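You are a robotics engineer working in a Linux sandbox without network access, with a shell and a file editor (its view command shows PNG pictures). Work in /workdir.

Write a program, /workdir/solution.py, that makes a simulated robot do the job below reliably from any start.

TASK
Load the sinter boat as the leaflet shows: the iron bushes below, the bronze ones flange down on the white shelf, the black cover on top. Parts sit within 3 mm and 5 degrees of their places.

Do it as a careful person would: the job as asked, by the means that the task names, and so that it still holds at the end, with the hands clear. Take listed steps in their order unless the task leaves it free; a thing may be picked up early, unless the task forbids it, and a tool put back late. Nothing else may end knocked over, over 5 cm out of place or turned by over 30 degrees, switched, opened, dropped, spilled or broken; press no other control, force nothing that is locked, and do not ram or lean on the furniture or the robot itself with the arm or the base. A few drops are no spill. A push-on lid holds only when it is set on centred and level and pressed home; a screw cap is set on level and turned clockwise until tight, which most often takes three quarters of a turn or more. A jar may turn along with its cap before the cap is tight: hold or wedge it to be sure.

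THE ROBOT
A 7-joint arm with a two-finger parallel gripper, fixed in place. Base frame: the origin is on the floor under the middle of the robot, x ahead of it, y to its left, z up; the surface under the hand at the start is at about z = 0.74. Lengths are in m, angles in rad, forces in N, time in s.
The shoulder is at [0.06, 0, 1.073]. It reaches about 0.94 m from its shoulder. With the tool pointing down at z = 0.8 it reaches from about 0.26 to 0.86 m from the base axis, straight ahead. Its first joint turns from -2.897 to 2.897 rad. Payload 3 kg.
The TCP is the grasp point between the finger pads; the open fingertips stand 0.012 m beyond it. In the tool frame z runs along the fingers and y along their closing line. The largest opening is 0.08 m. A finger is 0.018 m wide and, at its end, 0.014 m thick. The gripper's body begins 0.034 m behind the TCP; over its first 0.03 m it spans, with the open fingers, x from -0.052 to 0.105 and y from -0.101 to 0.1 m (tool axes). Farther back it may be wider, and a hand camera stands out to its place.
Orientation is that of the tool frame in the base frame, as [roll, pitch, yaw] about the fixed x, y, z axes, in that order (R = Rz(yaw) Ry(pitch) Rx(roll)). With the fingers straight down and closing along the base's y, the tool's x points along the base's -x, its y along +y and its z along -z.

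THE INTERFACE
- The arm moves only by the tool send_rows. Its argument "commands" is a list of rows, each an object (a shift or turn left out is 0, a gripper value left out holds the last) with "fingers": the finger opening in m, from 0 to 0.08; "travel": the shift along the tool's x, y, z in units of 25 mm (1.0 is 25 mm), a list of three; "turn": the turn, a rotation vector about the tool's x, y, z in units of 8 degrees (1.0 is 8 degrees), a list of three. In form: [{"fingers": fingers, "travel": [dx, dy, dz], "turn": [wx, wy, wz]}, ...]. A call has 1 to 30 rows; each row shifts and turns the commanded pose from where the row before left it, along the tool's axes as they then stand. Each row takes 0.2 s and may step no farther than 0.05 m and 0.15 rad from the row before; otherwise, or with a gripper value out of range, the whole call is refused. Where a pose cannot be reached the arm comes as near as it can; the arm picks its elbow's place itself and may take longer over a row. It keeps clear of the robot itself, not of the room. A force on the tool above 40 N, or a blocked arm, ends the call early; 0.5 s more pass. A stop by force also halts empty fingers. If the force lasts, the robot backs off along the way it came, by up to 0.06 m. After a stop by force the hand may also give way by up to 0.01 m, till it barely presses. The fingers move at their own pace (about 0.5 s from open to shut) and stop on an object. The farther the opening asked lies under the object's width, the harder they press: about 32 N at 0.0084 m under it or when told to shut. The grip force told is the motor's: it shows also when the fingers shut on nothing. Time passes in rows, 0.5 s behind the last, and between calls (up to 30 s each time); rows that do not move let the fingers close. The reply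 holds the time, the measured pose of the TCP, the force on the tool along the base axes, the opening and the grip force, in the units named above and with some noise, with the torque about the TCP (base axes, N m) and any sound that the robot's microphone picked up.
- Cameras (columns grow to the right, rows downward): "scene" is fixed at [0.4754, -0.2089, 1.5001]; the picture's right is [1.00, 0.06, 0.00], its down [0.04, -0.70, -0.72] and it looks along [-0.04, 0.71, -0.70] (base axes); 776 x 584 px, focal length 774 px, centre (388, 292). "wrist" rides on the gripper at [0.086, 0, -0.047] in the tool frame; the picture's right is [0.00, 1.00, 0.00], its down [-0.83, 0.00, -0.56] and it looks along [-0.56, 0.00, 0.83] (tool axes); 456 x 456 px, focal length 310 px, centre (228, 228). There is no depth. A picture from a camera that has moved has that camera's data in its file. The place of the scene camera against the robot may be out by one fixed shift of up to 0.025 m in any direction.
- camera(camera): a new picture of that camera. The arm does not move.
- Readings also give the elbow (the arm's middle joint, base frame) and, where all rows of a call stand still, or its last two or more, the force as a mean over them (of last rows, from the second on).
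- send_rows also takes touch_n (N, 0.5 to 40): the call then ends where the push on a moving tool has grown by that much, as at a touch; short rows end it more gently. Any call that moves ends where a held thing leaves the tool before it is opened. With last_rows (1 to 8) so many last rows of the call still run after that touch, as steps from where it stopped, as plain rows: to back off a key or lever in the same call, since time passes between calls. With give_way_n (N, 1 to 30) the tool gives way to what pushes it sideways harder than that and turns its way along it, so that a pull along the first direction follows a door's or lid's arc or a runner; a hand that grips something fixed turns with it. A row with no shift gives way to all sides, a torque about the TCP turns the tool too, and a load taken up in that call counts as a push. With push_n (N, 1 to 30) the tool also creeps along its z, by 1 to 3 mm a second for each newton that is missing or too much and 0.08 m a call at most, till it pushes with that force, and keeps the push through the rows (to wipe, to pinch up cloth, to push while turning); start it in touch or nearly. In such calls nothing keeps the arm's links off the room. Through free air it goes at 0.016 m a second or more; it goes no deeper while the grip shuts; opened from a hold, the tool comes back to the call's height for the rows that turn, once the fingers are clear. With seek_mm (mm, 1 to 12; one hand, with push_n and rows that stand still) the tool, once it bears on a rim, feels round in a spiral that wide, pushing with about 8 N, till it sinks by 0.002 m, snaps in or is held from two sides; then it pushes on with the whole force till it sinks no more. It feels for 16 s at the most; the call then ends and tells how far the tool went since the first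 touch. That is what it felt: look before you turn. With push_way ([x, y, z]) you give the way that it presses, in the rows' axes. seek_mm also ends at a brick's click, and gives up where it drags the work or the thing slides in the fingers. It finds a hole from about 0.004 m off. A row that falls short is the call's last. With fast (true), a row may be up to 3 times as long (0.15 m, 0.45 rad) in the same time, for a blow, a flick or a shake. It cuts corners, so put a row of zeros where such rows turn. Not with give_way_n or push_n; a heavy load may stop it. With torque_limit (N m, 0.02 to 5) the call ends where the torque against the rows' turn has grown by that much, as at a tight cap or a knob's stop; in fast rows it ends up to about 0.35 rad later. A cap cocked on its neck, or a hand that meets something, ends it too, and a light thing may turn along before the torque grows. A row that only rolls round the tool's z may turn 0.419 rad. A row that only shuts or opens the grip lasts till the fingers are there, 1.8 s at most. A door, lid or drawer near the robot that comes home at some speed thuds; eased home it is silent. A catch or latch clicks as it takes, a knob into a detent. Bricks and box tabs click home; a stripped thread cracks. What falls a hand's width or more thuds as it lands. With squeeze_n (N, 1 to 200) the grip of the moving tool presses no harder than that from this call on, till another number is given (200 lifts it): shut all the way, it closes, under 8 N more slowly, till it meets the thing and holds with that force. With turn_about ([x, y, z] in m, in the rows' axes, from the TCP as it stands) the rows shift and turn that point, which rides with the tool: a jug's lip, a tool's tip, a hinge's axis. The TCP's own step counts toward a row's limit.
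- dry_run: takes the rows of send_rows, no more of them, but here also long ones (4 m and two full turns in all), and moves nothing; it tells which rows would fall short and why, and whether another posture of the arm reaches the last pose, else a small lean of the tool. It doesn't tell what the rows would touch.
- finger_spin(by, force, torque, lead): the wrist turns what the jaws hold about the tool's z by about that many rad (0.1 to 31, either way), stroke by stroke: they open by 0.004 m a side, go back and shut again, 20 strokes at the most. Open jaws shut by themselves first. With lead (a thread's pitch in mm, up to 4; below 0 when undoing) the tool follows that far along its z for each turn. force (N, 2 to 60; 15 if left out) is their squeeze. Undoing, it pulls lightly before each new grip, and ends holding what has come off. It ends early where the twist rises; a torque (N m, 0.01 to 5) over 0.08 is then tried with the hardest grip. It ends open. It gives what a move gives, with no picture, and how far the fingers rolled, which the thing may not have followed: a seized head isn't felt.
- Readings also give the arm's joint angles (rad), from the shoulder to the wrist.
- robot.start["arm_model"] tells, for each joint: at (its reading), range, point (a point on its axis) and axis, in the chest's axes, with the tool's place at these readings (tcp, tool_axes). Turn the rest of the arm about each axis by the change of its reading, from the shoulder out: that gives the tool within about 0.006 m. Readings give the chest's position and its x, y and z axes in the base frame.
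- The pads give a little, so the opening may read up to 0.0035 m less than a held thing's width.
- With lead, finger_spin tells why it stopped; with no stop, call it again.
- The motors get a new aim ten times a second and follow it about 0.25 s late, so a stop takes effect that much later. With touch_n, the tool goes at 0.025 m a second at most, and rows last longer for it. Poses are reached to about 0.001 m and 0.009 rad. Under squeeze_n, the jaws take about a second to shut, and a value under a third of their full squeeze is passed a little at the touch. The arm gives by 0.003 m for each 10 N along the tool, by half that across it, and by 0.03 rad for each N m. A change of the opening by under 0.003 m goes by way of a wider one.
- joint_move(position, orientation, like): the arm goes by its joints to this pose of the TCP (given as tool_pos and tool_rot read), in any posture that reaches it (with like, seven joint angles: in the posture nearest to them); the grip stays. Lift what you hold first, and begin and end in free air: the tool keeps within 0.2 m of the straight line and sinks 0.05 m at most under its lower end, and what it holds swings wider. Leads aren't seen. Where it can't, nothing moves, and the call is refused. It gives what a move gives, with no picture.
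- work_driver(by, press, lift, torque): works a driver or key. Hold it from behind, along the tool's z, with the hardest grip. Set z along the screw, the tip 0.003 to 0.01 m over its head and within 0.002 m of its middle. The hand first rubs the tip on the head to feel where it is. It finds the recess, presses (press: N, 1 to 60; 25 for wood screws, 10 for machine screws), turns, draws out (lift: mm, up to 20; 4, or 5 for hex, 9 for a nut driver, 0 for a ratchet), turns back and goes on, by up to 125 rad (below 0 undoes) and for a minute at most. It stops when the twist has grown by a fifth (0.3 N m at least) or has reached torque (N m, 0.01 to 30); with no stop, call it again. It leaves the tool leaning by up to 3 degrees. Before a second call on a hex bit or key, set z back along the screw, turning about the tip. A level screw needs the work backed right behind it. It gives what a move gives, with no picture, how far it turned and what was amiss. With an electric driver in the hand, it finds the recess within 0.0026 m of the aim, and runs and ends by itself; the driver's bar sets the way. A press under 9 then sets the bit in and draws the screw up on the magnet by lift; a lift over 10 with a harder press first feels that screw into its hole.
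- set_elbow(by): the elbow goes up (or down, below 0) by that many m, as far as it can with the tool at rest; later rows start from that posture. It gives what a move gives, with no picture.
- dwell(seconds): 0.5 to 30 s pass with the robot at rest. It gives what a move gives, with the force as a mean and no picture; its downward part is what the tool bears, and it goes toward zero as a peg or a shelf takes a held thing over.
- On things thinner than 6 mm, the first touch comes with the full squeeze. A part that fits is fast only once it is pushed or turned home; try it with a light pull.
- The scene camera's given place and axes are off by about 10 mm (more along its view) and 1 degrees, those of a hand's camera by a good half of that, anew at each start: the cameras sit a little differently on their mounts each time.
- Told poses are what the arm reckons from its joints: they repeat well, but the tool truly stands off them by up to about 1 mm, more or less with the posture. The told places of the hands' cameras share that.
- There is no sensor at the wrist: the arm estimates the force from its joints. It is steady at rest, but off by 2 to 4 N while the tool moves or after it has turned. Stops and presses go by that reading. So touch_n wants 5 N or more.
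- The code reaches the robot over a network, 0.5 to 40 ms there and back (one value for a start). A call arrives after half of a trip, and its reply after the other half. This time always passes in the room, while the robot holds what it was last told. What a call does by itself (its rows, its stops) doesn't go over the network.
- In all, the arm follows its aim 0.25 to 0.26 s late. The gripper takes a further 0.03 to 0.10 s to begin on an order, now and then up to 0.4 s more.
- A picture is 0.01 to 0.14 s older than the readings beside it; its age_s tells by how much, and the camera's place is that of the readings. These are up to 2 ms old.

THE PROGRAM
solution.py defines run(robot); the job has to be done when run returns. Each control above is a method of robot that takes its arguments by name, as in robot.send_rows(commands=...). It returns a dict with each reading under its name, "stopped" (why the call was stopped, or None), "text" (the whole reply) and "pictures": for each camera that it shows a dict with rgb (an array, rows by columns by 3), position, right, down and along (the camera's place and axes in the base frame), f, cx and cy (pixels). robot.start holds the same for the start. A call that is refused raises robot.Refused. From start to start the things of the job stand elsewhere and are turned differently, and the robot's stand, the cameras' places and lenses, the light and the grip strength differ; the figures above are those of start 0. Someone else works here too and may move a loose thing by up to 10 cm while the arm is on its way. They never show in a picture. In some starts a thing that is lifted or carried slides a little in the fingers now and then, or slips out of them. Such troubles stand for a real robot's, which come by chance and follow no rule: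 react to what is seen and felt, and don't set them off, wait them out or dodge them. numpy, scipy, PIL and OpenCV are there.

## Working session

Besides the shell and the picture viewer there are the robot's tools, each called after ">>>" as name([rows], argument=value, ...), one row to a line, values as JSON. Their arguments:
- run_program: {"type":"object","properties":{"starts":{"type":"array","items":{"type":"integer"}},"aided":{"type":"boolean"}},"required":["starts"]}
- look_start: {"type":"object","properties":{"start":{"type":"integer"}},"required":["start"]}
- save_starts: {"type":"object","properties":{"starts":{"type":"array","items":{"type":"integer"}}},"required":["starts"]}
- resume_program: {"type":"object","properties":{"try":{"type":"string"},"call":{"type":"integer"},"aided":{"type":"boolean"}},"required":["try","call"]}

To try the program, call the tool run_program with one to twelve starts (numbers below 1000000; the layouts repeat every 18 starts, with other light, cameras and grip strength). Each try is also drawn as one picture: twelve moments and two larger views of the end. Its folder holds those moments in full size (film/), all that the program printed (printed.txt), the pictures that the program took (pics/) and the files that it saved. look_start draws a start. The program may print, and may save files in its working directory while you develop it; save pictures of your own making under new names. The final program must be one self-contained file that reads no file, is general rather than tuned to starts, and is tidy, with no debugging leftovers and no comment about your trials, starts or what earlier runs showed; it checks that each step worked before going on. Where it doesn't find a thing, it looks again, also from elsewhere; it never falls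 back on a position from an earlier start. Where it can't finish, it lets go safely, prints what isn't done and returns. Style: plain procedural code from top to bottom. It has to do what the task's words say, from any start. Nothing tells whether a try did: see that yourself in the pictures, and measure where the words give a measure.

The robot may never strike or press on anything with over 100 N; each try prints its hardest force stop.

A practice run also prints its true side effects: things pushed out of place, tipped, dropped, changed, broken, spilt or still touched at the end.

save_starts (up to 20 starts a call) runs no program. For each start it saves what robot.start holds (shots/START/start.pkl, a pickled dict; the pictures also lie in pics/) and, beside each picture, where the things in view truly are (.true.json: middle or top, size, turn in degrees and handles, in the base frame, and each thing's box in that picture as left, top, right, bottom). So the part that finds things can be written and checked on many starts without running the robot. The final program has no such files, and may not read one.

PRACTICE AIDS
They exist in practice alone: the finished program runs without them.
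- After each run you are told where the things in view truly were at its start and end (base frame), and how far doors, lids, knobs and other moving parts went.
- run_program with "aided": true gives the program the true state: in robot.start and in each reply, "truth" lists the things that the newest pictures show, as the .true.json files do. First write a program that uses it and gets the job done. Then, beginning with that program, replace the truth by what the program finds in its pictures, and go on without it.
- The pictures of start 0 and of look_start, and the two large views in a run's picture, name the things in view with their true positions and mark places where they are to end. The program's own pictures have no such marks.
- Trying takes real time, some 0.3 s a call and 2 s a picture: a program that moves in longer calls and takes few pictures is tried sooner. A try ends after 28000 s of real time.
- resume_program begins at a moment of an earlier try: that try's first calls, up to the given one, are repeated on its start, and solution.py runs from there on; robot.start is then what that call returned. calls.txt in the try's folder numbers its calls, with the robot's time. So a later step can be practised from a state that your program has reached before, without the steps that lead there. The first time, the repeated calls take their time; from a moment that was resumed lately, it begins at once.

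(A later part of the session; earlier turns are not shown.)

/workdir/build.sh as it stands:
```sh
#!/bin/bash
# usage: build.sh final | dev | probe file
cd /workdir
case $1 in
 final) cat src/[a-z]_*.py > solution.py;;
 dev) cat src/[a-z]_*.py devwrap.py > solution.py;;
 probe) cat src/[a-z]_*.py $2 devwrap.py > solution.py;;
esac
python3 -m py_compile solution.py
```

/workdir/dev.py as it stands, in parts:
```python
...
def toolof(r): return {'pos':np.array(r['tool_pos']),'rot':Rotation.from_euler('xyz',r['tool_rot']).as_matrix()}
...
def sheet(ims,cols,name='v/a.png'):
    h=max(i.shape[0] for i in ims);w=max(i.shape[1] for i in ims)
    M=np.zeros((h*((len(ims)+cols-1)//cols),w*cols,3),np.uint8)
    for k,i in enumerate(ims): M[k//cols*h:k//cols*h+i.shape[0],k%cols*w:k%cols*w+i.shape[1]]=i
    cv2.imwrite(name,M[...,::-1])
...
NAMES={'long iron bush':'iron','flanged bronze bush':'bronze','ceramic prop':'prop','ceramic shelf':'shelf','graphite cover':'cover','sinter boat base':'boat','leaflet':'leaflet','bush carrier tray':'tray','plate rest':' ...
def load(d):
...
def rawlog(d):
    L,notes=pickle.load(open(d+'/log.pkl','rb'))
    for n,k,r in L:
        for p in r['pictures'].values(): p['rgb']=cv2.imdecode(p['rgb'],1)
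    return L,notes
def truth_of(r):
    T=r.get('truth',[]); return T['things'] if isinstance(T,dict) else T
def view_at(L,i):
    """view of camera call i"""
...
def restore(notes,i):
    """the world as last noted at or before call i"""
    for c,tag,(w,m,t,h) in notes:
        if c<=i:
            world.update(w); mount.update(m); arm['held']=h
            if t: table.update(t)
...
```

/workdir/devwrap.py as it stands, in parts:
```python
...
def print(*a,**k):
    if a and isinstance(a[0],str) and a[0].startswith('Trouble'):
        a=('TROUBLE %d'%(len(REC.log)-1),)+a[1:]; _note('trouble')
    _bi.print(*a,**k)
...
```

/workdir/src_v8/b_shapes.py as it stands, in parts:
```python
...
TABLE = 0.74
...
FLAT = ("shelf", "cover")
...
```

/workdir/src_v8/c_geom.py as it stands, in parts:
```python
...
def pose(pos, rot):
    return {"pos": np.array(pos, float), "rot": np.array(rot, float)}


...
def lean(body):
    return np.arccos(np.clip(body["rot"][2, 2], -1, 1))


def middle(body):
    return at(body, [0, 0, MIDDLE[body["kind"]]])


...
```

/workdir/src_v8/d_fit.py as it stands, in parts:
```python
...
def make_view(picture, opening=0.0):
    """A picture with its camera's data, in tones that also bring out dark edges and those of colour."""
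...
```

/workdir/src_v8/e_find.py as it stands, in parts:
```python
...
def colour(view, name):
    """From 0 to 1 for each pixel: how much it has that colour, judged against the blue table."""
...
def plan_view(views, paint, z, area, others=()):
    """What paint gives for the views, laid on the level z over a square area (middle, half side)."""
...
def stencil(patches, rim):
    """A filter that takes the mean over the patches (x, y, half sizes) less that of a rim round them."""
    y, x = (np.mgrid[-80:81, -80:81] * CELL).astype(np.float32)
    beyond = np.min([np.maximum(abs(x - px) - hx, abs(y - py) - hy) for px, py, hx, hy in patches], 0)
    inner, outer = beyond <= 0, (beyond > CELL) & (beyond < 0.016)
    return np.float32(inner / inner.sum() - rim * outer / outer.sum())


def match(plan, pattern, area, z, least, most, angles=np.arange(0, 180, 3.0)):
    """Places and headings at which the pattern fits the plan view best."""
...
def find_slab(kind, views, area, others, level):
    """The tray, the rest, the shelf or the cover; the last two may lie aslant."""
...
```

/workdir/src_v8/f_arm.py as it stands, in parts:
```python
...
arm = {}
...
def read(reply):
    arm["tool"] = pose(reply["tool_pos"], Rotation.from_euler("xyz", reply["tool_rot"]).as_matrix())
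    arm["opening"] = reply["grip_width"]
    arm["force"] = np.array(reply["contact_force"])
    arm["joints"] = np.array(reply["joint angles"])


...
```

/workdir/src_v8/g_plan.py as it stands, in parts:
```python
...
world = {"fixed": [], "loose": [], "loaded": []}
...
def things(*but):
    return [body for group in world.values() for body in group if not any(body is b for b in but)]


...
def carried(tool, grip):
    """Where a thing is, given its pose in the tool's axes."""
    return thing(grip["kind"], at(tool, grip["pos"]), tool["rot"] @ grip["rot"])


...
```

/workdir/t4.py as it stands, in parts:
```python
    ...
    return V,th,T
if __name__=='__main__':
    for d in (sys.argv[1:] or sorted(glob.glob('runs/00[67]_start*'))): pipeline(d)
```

```bash
cd /workdir && cat runs/051_start6005/pics/$(ls runs/051_start6005/pics | grep json | tail -1); cat t65.py; cat p_flip.py; cat p_shelf.py; cat p_stress.py
```

```text
{"position": [0.1236, -0.2357, 1.0794], "right": [0.9672, 0.2541, 0.0064], "down": [0.2504, -0.957, 0.1465], "along": [0.0433, -0.14, -0.9892], "f": 309.9, "cx": 228.0, "cy": 228.0, "age_s": 0.046}# every real slip in the logs
exec(open('dev.py').read())
for d in sys.argv[1:]:
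    try: L,N=pickle.load(open(d+'/log.pkl','rb'))
    except Exception: continue
    w=None; shut=False; last=L[0][2]
    for i,(n,k,r) in enumerate(L):
        if n!='send_rows': continue
        f=[c['fingers'] for c in k['commands'] if 'fingers' in c]
        if f: shut=f[-1]<0.014
        elif shut and last['grip_width']>0.015 and r['grip_width']<last['grip_width']-0.003:
            held=[x[2][3] for x in N if x[0]<i and len(x)>2 and isinstance(x[2],tuple) and x[2][3]]
            kind=held[-1]['kind'] if held else '?'
            p=np.array(r['tool_pos']); before={}
            def places(a,b):
                out=[]
                for n2,k2,r2 in L[a:b]:
                    if n2=='camera':
                        for t in truth_of(r2):
                            if NAMES.get(t['name'])==kind and not any(norm(np.array(t['centre'])-o)<0.006 for o in out): out.append(np.array(t['centre']))
                return out
            old=places(0,i); new=[c for c in places(i,i+90) if not any(norm(c-o)<0.006 for o in old)]
            way=unit((p-last['tool_pos'])*[1,1,0])
            off=(new[0]-p)*[1,1,0] if new else np.full(3,np.nan)
            print('%-14s #%3d %-6s w %.4f z %.3f rows %2d %-18s went %.2f | rest z %.3f dist %.3f along %.3f'%(d[5:],i,kind,r['grip_width'],p[2],len(k['commands']),(r['stopped'] or '')[:17],norm(p-last['tool_pos']),new[0][2] if new else 0,norm(off),off@way))
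        last=r

# practice only: puts parts into awkward poses, then lets the program load the boat
def _spoil(kind,ends):
    part=min(loose_parts(kind),key=lambda b:lean(b)+abs(norm(b['pos'][:2])-0.55)+10*(b.get('spoilt',0)))
    for want in ends:
        # take it with a tilt one way, set it down tilted the other way
        global round_grasps, plan_set_down
        rg,ps,ln=round_grasps,plan_set_down,lean
        def g(p):
            for c,t,h in rg(p):
                gr=grip_on(t,h); a=max(ln({'rot':DOWN@turn([0,x,0])@gr['rot']}) for x in (-0.83,0.83))
                if abs(gr['rot'][1,2])<0.05 and abs(t['rot'][2,1])<0.1: yield 10*max(0,want-a)+0.1*c,t,h
        def sd(grip,opening):
            global lean
            lean=lambda b:abs(ln(b)-want)
            try: return ps(grip,opening)
            finally: lean=ln
        round_grasps,plan_set_down=g,sd
        try: put_aside(part)
        finally: round_grasps,plan_set_down=rg,ps
        search(arm['site']); part=min(loose_parts(kind),key=lambda b:norm(b['pos']-arm['site'])); part['spoilt']=1
        print('   spoilt',kind,np.degrees(lean(part)))
def run(robot):
    connect(robot); find_the_work()
    for kind,ends in (('bronze',(1.6,3.1)),('prop',(1.57,)),('bronze',(1.6,))):
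        try: _spoil(kind,ends)
        except Trouble as t: print('Trouble:',t); recover()
    load_the_boat(); withdraw(); print('Done' if not steps_left() else 'Not done %d'%len(steps_left()))

def probe(robot):
    for k in range(2):
        try:
            part=loose_parts('shelf')[0]
            if k==0: search(part['pos']); part=loose_parts('shelf')[0]
            plan=approach(part,plan_grasp(part),None); take(part,plan)
            print('skew %.0f'%np.degrees(np.arcsin(grip_on(plan['tool'],part)['rot'][1,2])))
            rise(0.04); r=robot.camera(camera='wrist'); T=r.get('truth',[]); T=T['things'] if isinstance(T,dict) else T
            print('Done held',arm['opening'],[(t['centre'],t['yaw'],t['tilt']) for t in T if 'shelf' in t['name']])
            set_down()
            r=robot.camera(camera='wrist'); T=r.get('truth',[]); T=T['things'] if isinstance(T,dict) else T
            print('Done set',middle(world['loose'][-1]),[(t['centre'],t['yaw'],t['tilt']) for t in T if 'shelf' in t['name']])
            break
        except Trouble as t:
            print('Trouble:',t); recover()

# practice only: self-made drops during carries
_rng=None; _drops=[0]
_send=send
def send(poses,fingers=None,from_row=0,**o):
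    global _rng
    if _rng is None: _rng=np.random.default_rng(int(abs(arm['robot'].start['pictures']['wrist']['rgb'][::7,::7].astype(int).sum())))
    if arm['held'] and not o and len(poses)>9 and holding() and _drops[0]<DROPS and arm['held']['kind'] in KINDS and _rng.random()<(0.5 if arm['held']['kind'] in FLAT else 0.16):
        k=int(_rng.integers(4,len(poses))); _drops[0]+=1
        print('   DROP',arm['held']['kind'],'row %d/%d'%(k,len(poses)),poses[k]['pos'])
        _send(poses[:k+1],min(0.08,arm['opening']+0.012),max(0,k-2))
        _send([arm['aim']]*2,0.0)
        return 'self-made drop'
    return _send(poses,fingers,from_row,**o)
DROPS,CHANCE,KINDS=4,0.27,("iron","prop","bronze","shelf","cover")
```

```bash
cd /workdir && cat > t73.py <<'EOF'
from dev import *
import os
def pics(d):
    out=[]
    for f in sorted(glob.glob(d+'/pics/*_wrist.png')):
        j=json.load(open(f[:-4]+'.json')); j['rgb']=cv2.imread(f)[...,::-1].copy(); out.append((int(os.path.basename(f)[:3]),j))
    return out
if __name__=='__main__':
    P=pics(sys.argv[1]); a,b=int(sys.argv[2]),int(sys.argv[3])
    ims=[]
    for n,j in P:
        if a<=n<=b:
            im=j['rgb'].copy(); cv2.putText(im,str(n),(5,20),0,0.7,(255,255,0),2); ims.append(im); print(n,j['position'],j['along'])
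    sheet(ims,3)
EOF
python3 t73.py runs/051_start6005 186 204
```

```text
186 [0.3922, -0.5984, 1.054] [0.3584, -0.1467, -0.922]
188 [0.2807, -0.5494, 0.9991] [0.6893, -0.2943, -0.6621]
190 [0.3695, -0.7099, 1.0359] [0.3734, 0.4252, -0.8245]
192 [0.5828, -0.2756, 1.0002] [0.1602, 0.358, -0.9199]
195 [0.6019, -0.1833, 0.9223] [-0.0034, 0.5615, -0.8276]
197 [0.6023, -0.3589, 0.9218] [-0.0032, 0.5613, -0.8276]
199 [0.4409, -0.5724, 0.9828] [0.4608, -0.3182, -0.8286]
202 [0.4969, -0.6611, 0.9484] [0.2257, 0.3192, -0.9204]
204 [0.4434, -0.5678, 0.8571] [0.4845, -0.2979, -0.8225]
```

View /workdir/v/a.png

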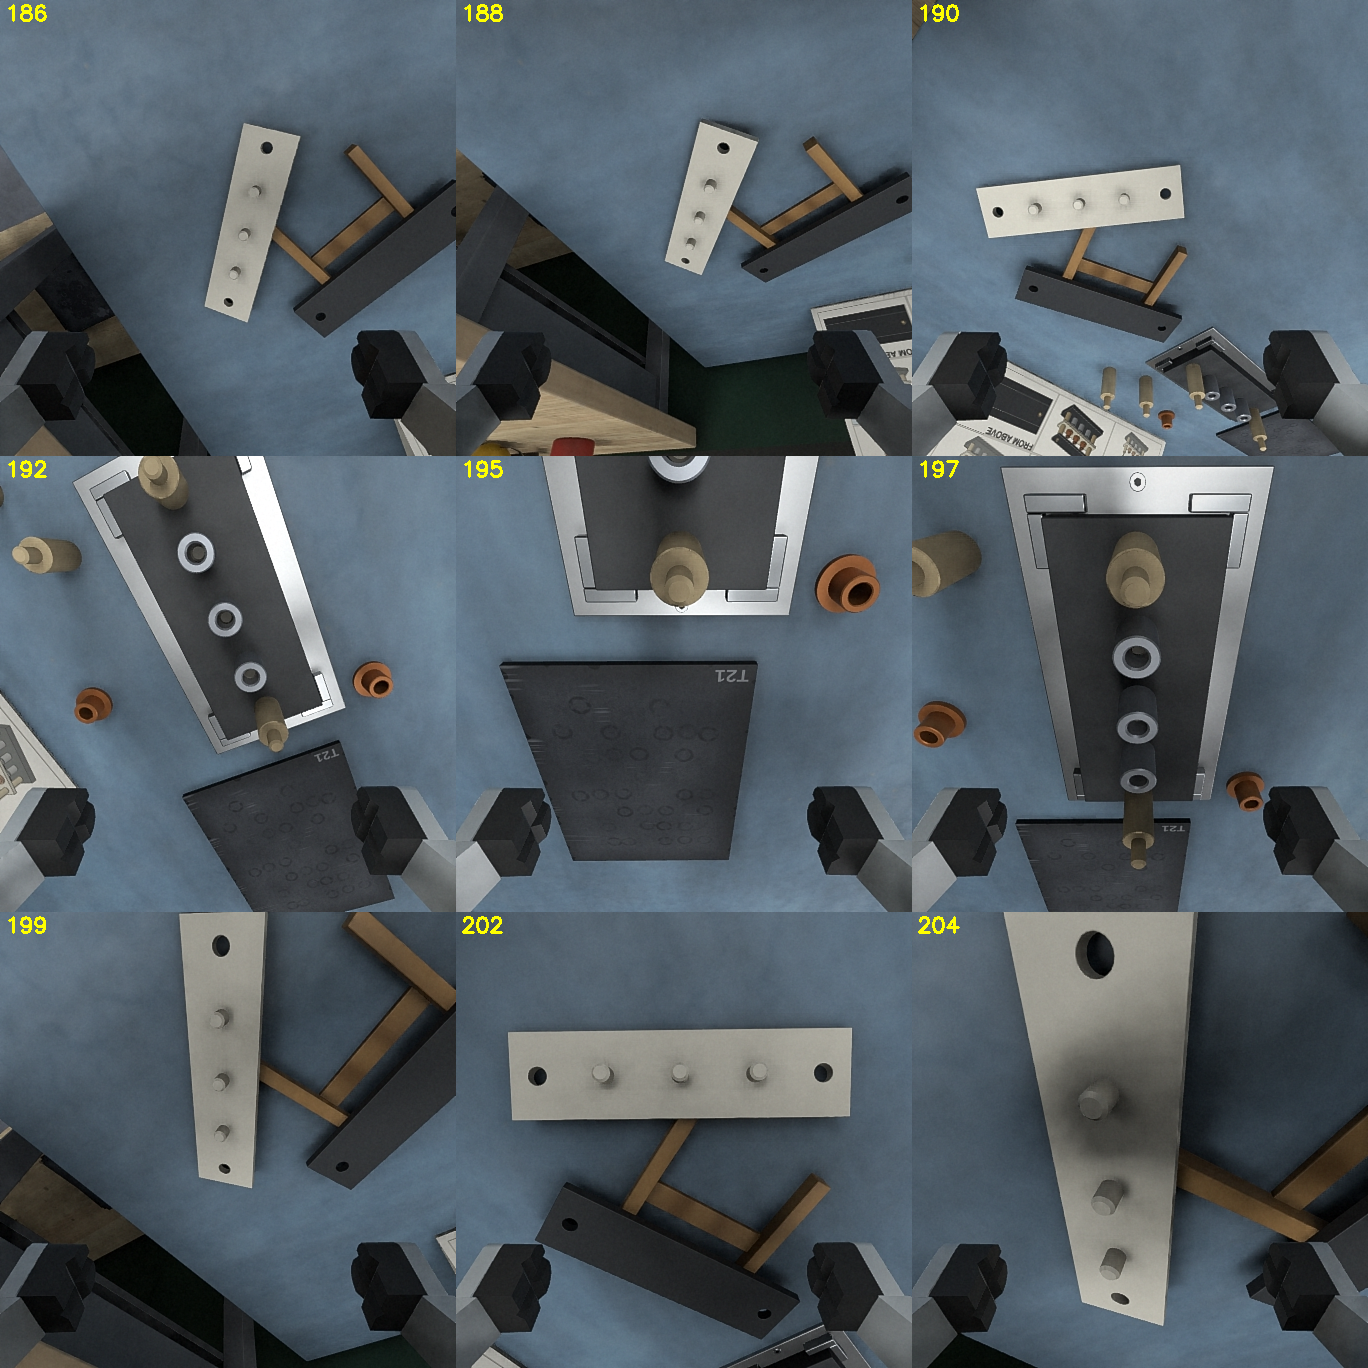

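```bash
cd /workdir && ./build.sh dev; ls shots | wc -l; cat shots/$(ls shots | head -1)/pics/000_scene.true.json 2>/dev/null | head -c 900; ls shots/$(ls shots | head -1) shots/$(ls shots | head -1)/pics
```

```text
25
{"time_s": 0.0, "things": [{"name": "long iron bush", "centre": [0.301, 0.507, 0.754], "size": [0.024, 0.024, 0.028], "yaw": 37.0, "tilt": 0, "foot_top_z": [0.74, 0.768], "box": [295, 308, 315, 335]}, {"name": "flanged bronze bush", "centre": [0.245, 0.765, 0.757], "size": [0.032, 0.032, 0.022], "yaw": -21.0, "tilt": 0, "foot_top_z": [0.746, 0.768], "box": [284, 193, 305, 214]}, {"name": "long iron bush", "centre": [0.136, 0.719, 0.754], "size": [0.024, 0.024, 0.028], "yaw": -171.0, "tilt": 0, "foot_top_z": [0.74, 0.768], "box": [211, 208, 229, 231]}, {"name": "flanged bronze bush", "centre": [0.32, 0.807, 0.757], "size": [0.032, 0.032, 0.022], "yaw": -138.0, "tilt": 0, "foot_top_z": [0.746, 0.768], "box": [335, 179, 355, 199]}, {"name": "long iron bush", "centre": [0.042, 0.746, 0.754], "size": [0.024, 0.024, 0.028], "yaw": -136.0, "tilt": 0, "foot_top_z": [0.74, 0.768], "box": [156, 19shots/0:
pics
start.pkl

shots/0/pics:
000_scene.json
000_scene.png
000_scene.true.json
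000_wrist.json
000_wrist.png
000_wrist.true.json
```

>>> run_program(starts=[6001,6005], aided=true)

```text
start 6001: the program ran to its end; ended at 713 s after 294 calls; force stops 0; side effects: none; picture: runs/052_start6001/film.png
truly, at the start (base frame, m): long iron bush middle [0.75, 0.032, 0.752], turned 84.0 degrees; flanged bronze bush middle [0.765, 0.3, 0.751], turned -82.0 degrees; long iron bush middle [0.451, 0.098, 0.754], turned -179.0 degrees; flanged bronze bush middle [0.831, 0.1, 0.751], turned -174.0 degrees; long iron bush middle [0.742, -0.02, 0.754], turned -120.0 degrees; flanged bronze bush middle [0.612, 0.267, 0.757], turned 81.0 degrees; ceramic prop middle [0.712, -0.083, 0.77], turned -130.0 degrees; ceramic prop middle [0.419, -0.253, 0.77], turned -14.0 degrees; ceramic prop middle [0.679, -0.587, 0.77], turned -131.0 degrees; ceramic prop middle [0.727, -0.196, 0.77], turned 126.0 degrees; ceramic shelf middle [0.543, -0.436, 0.76], turned 156.0 degrees; graphite cover middle [0.714, -0.411, 0.758], turned -105.0 degrees; bush carrier tray middle [0.645, 0.148, 0.743], turned -4.0 degrees; sinter boat base middle [0.6, -0.135, 0.76], turned -90.0 degrees
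truly, at the end (base frame, m): long iron bush middle [0.601, -0.182, 0.774], turned 16.0 degrees; flanged bronze bush middle [0.601, -0.136, 0.823], turned -105.0 degrees; long iron bush middle [0.601, -0.135, 0.774], turned 166.0 degrees; flanged bronze bush middle [0.601, -0.182, 0.823], turned -67.0 degrees; long iron bush middle [0.601, -0.09, 0.774], turned -34.0 degrees; flanged bronze bush middle [0.601, -0.09, 0.823], turned 55.0 degrees; ceramic prop middle [0.602, -0.048, 0.842], turned 162.0 degrees; ceramic prop middle [0.601, -0.223, 0.79], turned 21.0 degrees; ceramic prop middle [0.601, -0.224, 0.842], turned 2.0 degrees; ceramic prop middle [0.601, -0.047, 0.79], turned 143.0 degrees; ceramic shelf middle [0.601, -0.136, 0.814], turned 90.0 degrees; graphite cover middle [0.602, -0.135, 0.86], turned -90.0 degrees; bush carrier tray middle [0.645, 0.148, 0.743], turned -4.0 degrees; sinter boat base middle [0.601, -0.135, 0.76], turned -90.0 degrees
TROUBLE 69 the iron is not where it was
Done: all twelve parts were seen at their places.
clock 713 real 705 cpu 166 calls 295

start 6005: the program ran to its end; ended at 591 s after 269 calls; force stops 0; side effects: none; picture: runs/052_start6005/film.png
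truly, at the start (base frame, m): long iron bush middle [0.746, 0.055, 0.754], turned -164.0 degrees; flanged bronze bush middle [0.746, -0.205, 0.751], turned 7.0 degrees; long iron bush middle [0.643, 0.044, 0.76], turned -54.0 degrees; flanged bronze bush middle [0.819, 0.148, 0.751], turned 146.0 degrees; long iron bush middle [0.663, -0.054, 0.76], turned -130.0 degrees; flanged bronze bush middle [0.507, -0.128, 0.751], turned -87.0 degrees; ceramic prop middle [0.725, -0.379, 0.77], turned 21.0 degrees; ceramic prop middle [0.444, -0.233, 0.77], turned -176.0 degrees; ceramic prop middle [0.697, -0.321, 0.77], turned 106.0 degrees; ceramic prop middle [0.449, -0.377, 0.77], turned -165.0 degrees; ceramic shelf middle [0.523, -0.63, 0.758], turned 144.0 degrees; graphite cover middle [0.612, -0.508, 0.758], turned -66.0 degrees; sinter boat base middle [0.6, -0.235, 0.76], turned -90.0 degrees; bush carrier tray middle [0.635, 0.045, 0.743], turned 0.0 degrees
truly, at the end (base frame, m): long iron bush middle [0.601, -0.235, 0.774], turned -168.0 degrees; flanged bronze bush middle [0.602, -0.282, 0.823], turned 70.0 degrees; long iron bush middle [0.601, -0.189, 0.774], turned -58.0 degrees; flanged bronze bush middle [0.601, -0.236, 0.823], turned 135.0 degrees; long iron bush middle [0.601, -0.282, 0.774], turned -125.0 degrees; flanged bronze bush middle [0.602, -0.19, 0.823], turned -14.0 degrees; ceramic prop middle [0.601, -0.324, 0.842], turned 80.0 degrees; ceramic prop middle [0.601, -0.147, 0.79], turned -144.0 degrees; ceramic prop middle [0.601, -0.324, 0.79], turned 133.0 degrees; ceramic prop middle [0.601, -0.148, 0.842], turned -121.0 degrees; ceramic shelf middle [0.601, -0.236, 0.814], turned 90.0 degrees; graphite cover middle [0.602,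 -0.236, 0.86], turned -90.0 degrees; sinter boat base middle [0.6, -0.235, 0.76], turned -90.0 degrees; bush carrier tray middle [0.635, 0.045, 0.743], turned 0.0 degrees
TROUBLE 135 a move stopped: stopped in row 17: the held thing left the tool; the commanded pose is now the measured one
Done: all twelve parts were seen at their places.
clock 591 real 506 cpu 100 calls 270
```

```bash
cd /workdir; for s in 6001 6005; do grep -n -A6 "shelf" runs/052_start$s/out.txt | cut -c1-220; done; cat > t74.py <<'EOF'
# every plate grasp in the logs: true tilt before, skew of the grasp, width after shutting, outcome
exec(open('dev.py').read())
for d in sys.argv[1:]:
    try: L,N=pickle.load(open(d+'/log.pkl','rb'))
    except Exception: continue
    for c,tag,st in N:
        if tag!='took' or not isinstance(st,tuple) or not st[3] or st[3]['kind'] not in FLAT: continue
        g=st[3]; tool=toolof(L[c][2]) if 'tool_pos' in L[c][2] else None
        if tool is None: continue
        p=carried(tool,g)
        roll=np.degrees(np.arcsin(p['rot'][2,1])); pitch=np.degrees(np.arcsin(p['rot'][2,0]))
        ty=np.degrees(np.arcsin(tool['rot'][2,1]))
        T=[t for n,k,r in L[max(0,c-6):c] for t in truth_of(r) if NAMES.get(t['name'])==g['kind']]
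        nx=L[c+1][2] if c+1<len(L) else {}
        print('%-14s #%3d %-5s true tilt %3s z %s | tool y slope %4.0f held roll %4.0f pitch %4.0f gpos %s | w %.4f -> %.4f %s'%(d[5:],c,g['kind'],T[-1]['tilt'] if T else '?',T[-1]['centre'][2] if T else '?',ty,roll,pitch,(1000*g['pos']).round(0),L[c][2]['grip_width'],nx.get('grip_width',0),(nx.get('stopped') or '')[:30]))
EOF
python3 t74.py runs/052_* 
```

```text
22:#157 t420 shelf (0.546 -0.433 0.751) lean 22 s0.73 | cost 5.0 spin 0.3 tilt 0 open 70/52.7 DETOUR
23:#175 t465 shelf (0.480 -0.557 0.740) lean 0 s0.79 | cost 0.5 spin 3.1 tilt 0 open 69/53.6
24-   grip [-0.862  0.005 -0.448] 0.2
25-   seat [-0.128  0.431  0.149] calls 3
26-   seen [ 0.505 -0.309  0.007] 0.0 0.74
27-#192 t500 bronze (0.765 0.301 0.740) lean 0 s0.78 | cost 0.2 spin 1.6 tilt 0 open 35/18.9
28-   seat [-0.088  0.516 -0.103] calls 3
29-   seen [ 0.501  0.577 -0.001] 0.0 0.71
18:#134 t325 shelf (0.526 -0.627 0.749) lean 19 s0.78 | cost 6.1 spin 0.3 tilt 0 open 70/53.4 DETOUR
19-   #135 send_rows 17 {} 329.9 [0.3266, -0.6315, 0.7857] [1.0, 0.4, 0.8] 0.0 stopped in row 17: the held thing left the tool; the commanded pose is now the measured one
20-TROUBLE 135 a move stopped: stopped in row 17: the held thing left the tool; the commanded pose is now the measured one
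21-   missing []
22:#157 t375 shelf (0.336 -0.660 0.740) lean 0 s0.74 | cost 0.5 spin 3.1 tilt 0 open 69/53.8
23-   grip [-1.441  0.005  0.671] 0.2
24-   seat [ 0.25   0.439 -0.591] calls 3
25-   seen [ 0.901 -0.719 -0.01 ] 0.0 0.77
26-#175 t412 bronze (0.820 0.148 0.740) lean 0 s0.83 | cost 0.2 spin 1.6 tilt 0 open 35/18.9
27-   seat [-0.545  0.076 -0.096] calls 3
28-   seen [ 0.048  0.278 -0.001] 0.0 0.75
052_start6001  #157 shelf true tilt  23 z 0.76 | tool y slope    3 held roll    3 pitch    0 gpos [-0.  1.  6.] | w 0.0527 -> 0.0527 
052_start6001  #175 shelf true tilt   0 z 0.75 | tool y slope    0 held roll    0 pitch   -0 gpos [-0.  0. 13.] | w 0.0536 -> 0.0536 
052_start6001  #283 cover true tilt   0 z 0.758 | tool y slope   -0 held roll   -0 pitch   -0 gpos [1. 0. 7.] | w 0.0536 -> 0.0536 
052_start6005  #134 shelf true tilt  20 z 0.758 | tool y slope    4 held roll    4 pitch    0 gpos [-32.   1.   8.] | w 0.0534 -> 0.0000 stopped in row 17: the held th
052_start6005  #157 shelf true tilt   0 z 0.75 | tool y slope   -0 held roll   -0 pitch    0 gpos [-1. -0. 12.] | w 0.0538 -> 0.0538 
052_start6005  #258 cover true tilt   0 z 0.758 | tool y slope   -0 held roll   -0 pitch    0 gpos [-0. -0.  6.] | w 0.0538 -> 0.0538 
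```

```bash
cd /workdir && python3 t73.py runs/051_start6005 204 216; sed -n '165,185p' runs/051_start6001/calls.txt | tr '\n' ';'
```

```text
204 [0.4434, -0.5678, 0.8571] [0.4845, -0.2979, -0.8225]
212 [0.4257, -0.5595, 1.0356] [0.4617, -0.3207, -0.8271]
214 [0.4879, -0.6759, 1.053] [0.2166, 0.3199, -0.9224]
216 [0.3682, -0.7247, 0.9978] [0.6328, 0.4035, -0.6609]
165 464.0 s send_rows;166 465.1 s send_rows;167 469.6 s joint_move;168 473.1 s send_rows;169 473.1 s camera;170 475.6 s send_rows;171 475.6 s camera;172 478.2 s send_rows;173 478.2 s camera;174 480.8 s send_rows;175 480.8 s camera;176 483.3 s send_rows;177 483.3 s camera;178 486.5 s send_rows;179 486.5 s camera;180 489.0 s send_rows;181 489.0 s camera;182 491.6 s send_rows;183 491.6 s camera;184 494.2 s send_rows;185 494.2 s camera;
```

View /workdir/v/a.png

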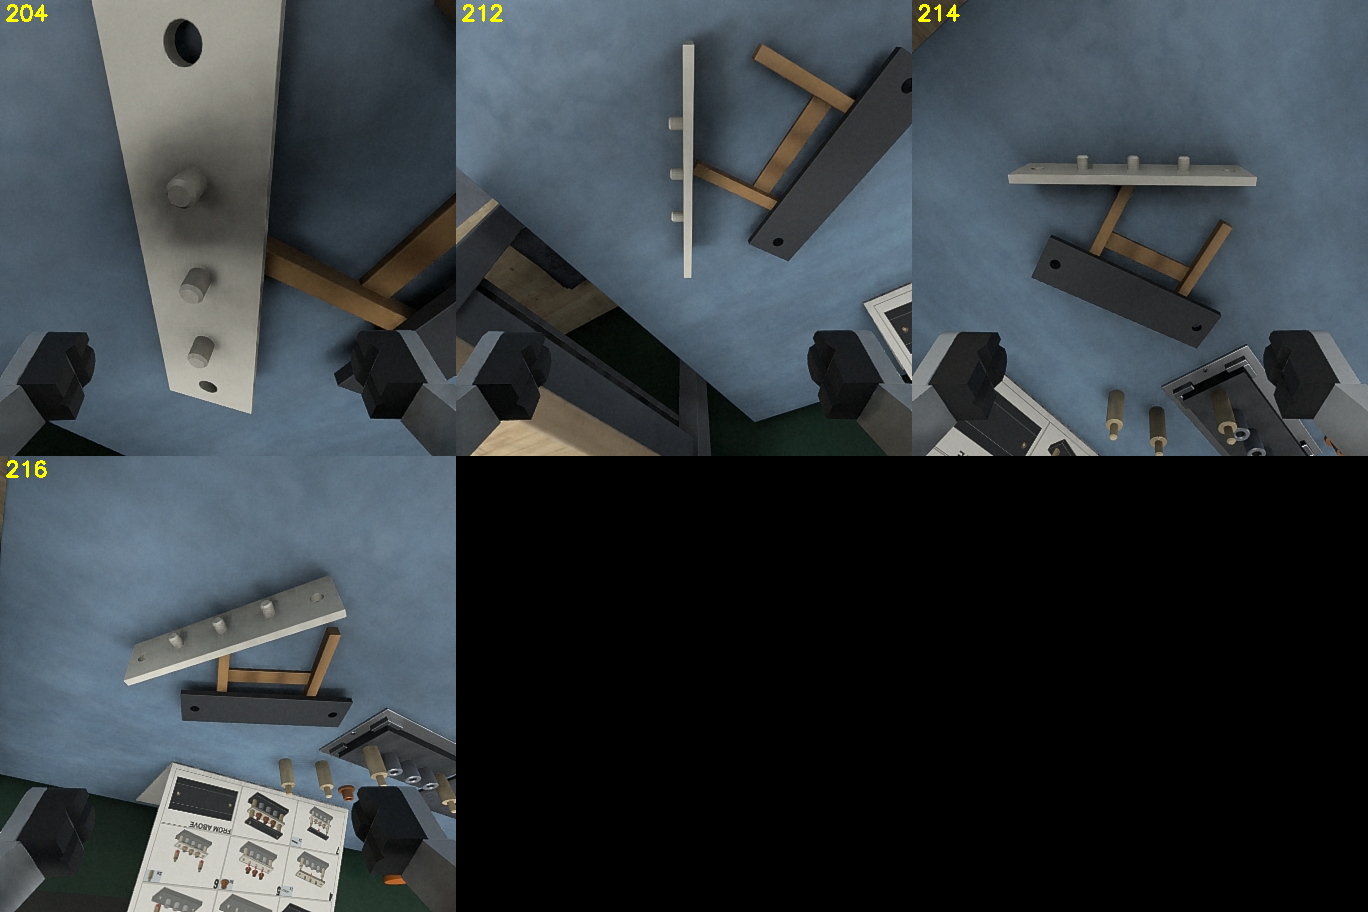

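```bash
cd /workdir && ls runs | sed 's/_start.*//' | uniq -c | tr '\n' ' '; echo; ls -d runs/03* runs/04* runs/05* | xargs -P 4 -n 12 python3 t74.py > /tmp/plates.txt 2>/tmp/err.txt; tail -3 /tmp/err.txt; wc -l /tmp/plates.txt; awk '{for(i=1;i<=NF;i++) if($i=="tilt") t=$(i+1); if(t!="?" && t+0>=7) print}' /tmp/plates.txt | sort | cut -c1-170; nproc
```

```text
      1 003       1 004       1 005       2 006      10 007       1 008       1 009       4 010       1 011       1 012       1 013       6 014       4 015       7 016       1 017       1 018       9 019       6 020       1 021       1 022       3 023       6 024       1 025       1 026       1 027       1 028       1 029       1 030       8 031       9 032       2 033       6 034      12 035       3 036       2 037      12 038       1 039       1 040       1 041       1 042      12 043      12 044      10 045      12 046       1 047      12 048       8 049       8 050      12 051       2 052 
241 /tmp/plates.txt
030_start201   # 63 cover true tilt 180 z 0.744 | tool y slope    0 held roll    0 pitch   -0 gpos [34. -0.  9.] | w 0.0536 -> 0.0536 
031_start227   #249 shelf true tilt  20 z 0.758 | tool y slope   11 held roll   11 pitch   -0 gpos [ 1.  1. 13.] | w 0.0536 -> 0.0536 
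031_start229   #309 shelf true tilt  17 z 0.758 | tool y slope  -16 held roll  -16 pitch    0 gpos [-0. -0. 18.] | w 0.0536 -> 0.0000 stopped in row 3: the held thi
031_start229   #351 shelf true tilt  15 z 0.759 | tool y slope  -15 held roll  -15 pitch   -1 gpos [-1. -0. 16.] | w 0.0536 -> 0.0536 
035_start3017  #134 shelf true tilt  20 z 0.758 | tool y slope   10 held roll   10 pitch    0 gpos [ 1.  1. 13.] | w 0.0540 -> 0.0540 
038_start3013  #163 shelf true tilt  23 z 0.76 | tool y slope   13 held roll   13 pitch    0 gpos [-0.  1. 15.] | w 0.0540 -> 0.0000 stopped in row 3: the held thi
039_start3013  # 16 shelf true tilt  23 z 0.76 | tool y slope    2 held roll    2 pitch    0 gpos [1. 1. 6.] | w 0.0529 -> 0.0529 
040_start3013  # 16 shelf true tilt  16 z 0.757 | tool y slope    4 held roll    4 pitch    0 gpos [ 1.  1. 10.] | w 0.0538 -> 0.0538 
043_start3049  #132 shelf true tilt  23 z 0.76 | tool y slope    3 held roll    3 pitch    0 gpos [1. 1. 6.] | w 0.0529 -> 0.0529 
043_start3053  #132 shelf true tilt  20 z 0.758 | tool y slope   -0 held roll   -0 pitch    0 gpos [-31.   1.   6.] | w 0.0527 -> 0.0527 
043_start3067  #145 shelf true tilt  23 z 0.76 | tool y slope    2 held roll    2 pitch    0 gpos [1. 1. 5.] | w 0.0528 -> 0.0528 
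044_start3071  #150 shelf true tilt  20 z 0.758 | tool y slope    4 held roll    4 pitch    0 gpos [-31.   1.   7.] | w 0.0533 -> 0.0533 
045_start3080  #334 cover true tilt  18 z 0.755 | tool y slope   -9 held roll   -9 pitch    1 gpos [ 1. -1. 10.] | w 0.0538 -> 0.0658 
045_start3080  #359 cover true tilt  17 z 0.754 | tool y slope  -17 held roll  -17 pitch    1 gpos [ 1. -0. 17.] | w 0.0533 -> 0.0533 
047_start4003  #144 shelf true tilt  23 z 0.76 | tool y slope    3 held roll    3 pitch    0 gpos [0. 1. 5.] | w 0.0527 -> 0.0527 
048_start3013  #150 shelf true tilt  23 z 0.76 | tool y slope    3 held roll    3 pitch    0 gpos [0. 1. 6.] | w 0.0527 -> 0.0527 
048_start4003  #145 shelf true tilt  23 z 0.76 | tool y slope    3 held roll    3 pitch    0 gpos [-0.  1.  6.] | w 0.0527 -> 0.0527 
048_start4039  #149 shelf true tilt  23 z 0.76 | tool y slope    3 held roll    3 pitch    0 gpos [-0.  1.  5.] | w 0.0525 -> 0.0000 stopped in row 12: the held th
052_start6001  #157 shelf true tilt  23 z 0.76 | tool y slope    3 held roll    3 pitch    0 gpos [-0.  1.  6.] | w 0.0527 -> 0.0527 
052_start6005  #134 shelf true tilt  20 z 0.758 | tool y slope    4 held roll    4 pitch    0 gpos [-32.   1.   8.] | w 0.0534 -> 0.0000 stopped in row 17: the held th
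2
```

```bash
cd /workdir && ls src; python3 t73.py runs/051_start6001 170 200 | tr '\n' ';' ; cat > t75.py <<'EOF'
from dev import *
import dev
from t73 import pics
def setup(ref):
    L,N=rawlog(ref); view_at(L,2); restore(N,[c for c,t,s in N if t=='found'][0])
    world['loose']=[b for b in world['loose'] if b['kind']!='shelf']
def views_of(d,nums):
    out=[]
    for n,j in pics(d):
        if n in nums:
            v=make_view(j,0.08); rot=v['given_rot']@arm['lens']['rot'].T
            v['tool']=pose(v['given_pos']-rot@arm['lens']['pos'],rot); v['call']=n; out.append(v)
    return out
CASES=[('runs/052_start6005','runs/051_start6005',(212,214,216),(0.524,-0.63,0.767),145),
       ('runs/052_start6005','runs/051_start6005',range(227,266),(0.524,-0.63,0.767),145),
       ('runs/052_start6001','runs/051_start6001',range(183,191),(0.519,-0.49,0.767),145),
       ('runs/052_start6001','runs/051_start6001',range(196,240),(0.519,-0.49,0.767),145)]
if __name__=='__main__':
    ims=[]
    for ref,d,nums,c,yaw in CASES:
        setup(ref); V=views_of(d,nums); area=(np.array(c),0.26)
        print(d,[v['call'] for v in V])
        plan=plan_view(V,lambda v:colour(v,'white'),TABLE+0.016,area,things())
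        pattern=stencil([(0,0,0.105,0.027)],0.7)
        print([((p-c).round(3),np.degrees(a)) for p,a in match(plan,pattern,area,TABLE,0.1,4)])
        print([(p-c).round(3) for p,a in match(plan,pattern,area,TABLE,0.3,4)])
        ims.append(cv2.resize(np.uint8(255*np.dstack([plan]*3)),None,fx=2,fy=2))
        t=time.time(); r=find_slab('shelf',V,area,things(),TABLE)
        print([((middle(b)-c).round(3),round(np.degrees(lean(b))),round(b['score'],2)) for b in r],'%.1fs'%(time.time()-t))
    sheet(ims,4,'v/b.png')
EOF
python3 t75.py
```

```text
a_head.py
b_shapes.py
c_geom.py
d_fit.py
e_find.py
f_arm.py
g_plan.py
h_look.py
i_job.py
170 [0.4343, -0.3859, 0.9135] [0.6874, -0.2999, -0.6615];173 [0.4652, -0.4032, 0.8583] [0.5318, -0.1932, -0.8245];182 [0.4757, -0.4518, 1.0476] [0.3151, -0.2125, -0.925];184 [0.3754, -0.381, 0.9939] [0.6123, -0.4275, -0.6651];187 [0.4273, -0.5519, 1.0318] [0.4656, 0.3208, -0.8248];189 [0.5796, -0.1903, 1.0523] [0.1405, 0.3656, -0.9201];191 [0.5313, -0.3022, 0.997] [0.2941, 0.6917, -0.6596];193 [0.6951, -0.2041, 1.0351] [-0.4518, 0.3357, -0.8265];197 [0.3627, 0.1664, 1.0828] [0.337, 0.1936, -0.9214];runs/051_start6005 [212, 214, 216]
[(array([ 0.013,  0.013, -0.027]), np.float64(147.0))]
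[array([ 0.013,  0.013, -0.027])]
[] 3.0s
runs/051_start6005 [227, 229, 231, 233, 235, 237, 239, 241, 243, 245, 248, 250, 252, 254, 256, 258, 260, 262]
[(array([ 0.028, -0.026, -0.027]), np.float64(135.0))]
[]
[] 0.7s
runs/051_start6001 [184, 187, 189]
[(array([ 0.022,  0.001, -0.027]), np.float64(138.0)), (array([ 0.037,  0.229, -0.027]), np.float64(0.0)), (array([ 0.067,  0.229, -0.027]), np.float64(0.0)), (array([ 0.1  ,  0.229, -0.027]), np.float64(0.0))]
[]
[] 0.4s
runs/051_start6001 [197, 202, 204, 206, 208, 210, 213, 215, 217, 219, 221, 223, 225, 227, 229, 231, 234, 236]
[(array([ 0.022, -0.014, -0.027]), np.float64(138.0)), (array([ 0.055,  0.229, -0.027]), np.float64(0.0)), (array([ 0.085,  0.229, -0.027]), np.float64(0.0)), (array([ 0.112,  0.244, -0.027]), np.float64(0.0))]
[]
[] 0.6s
```

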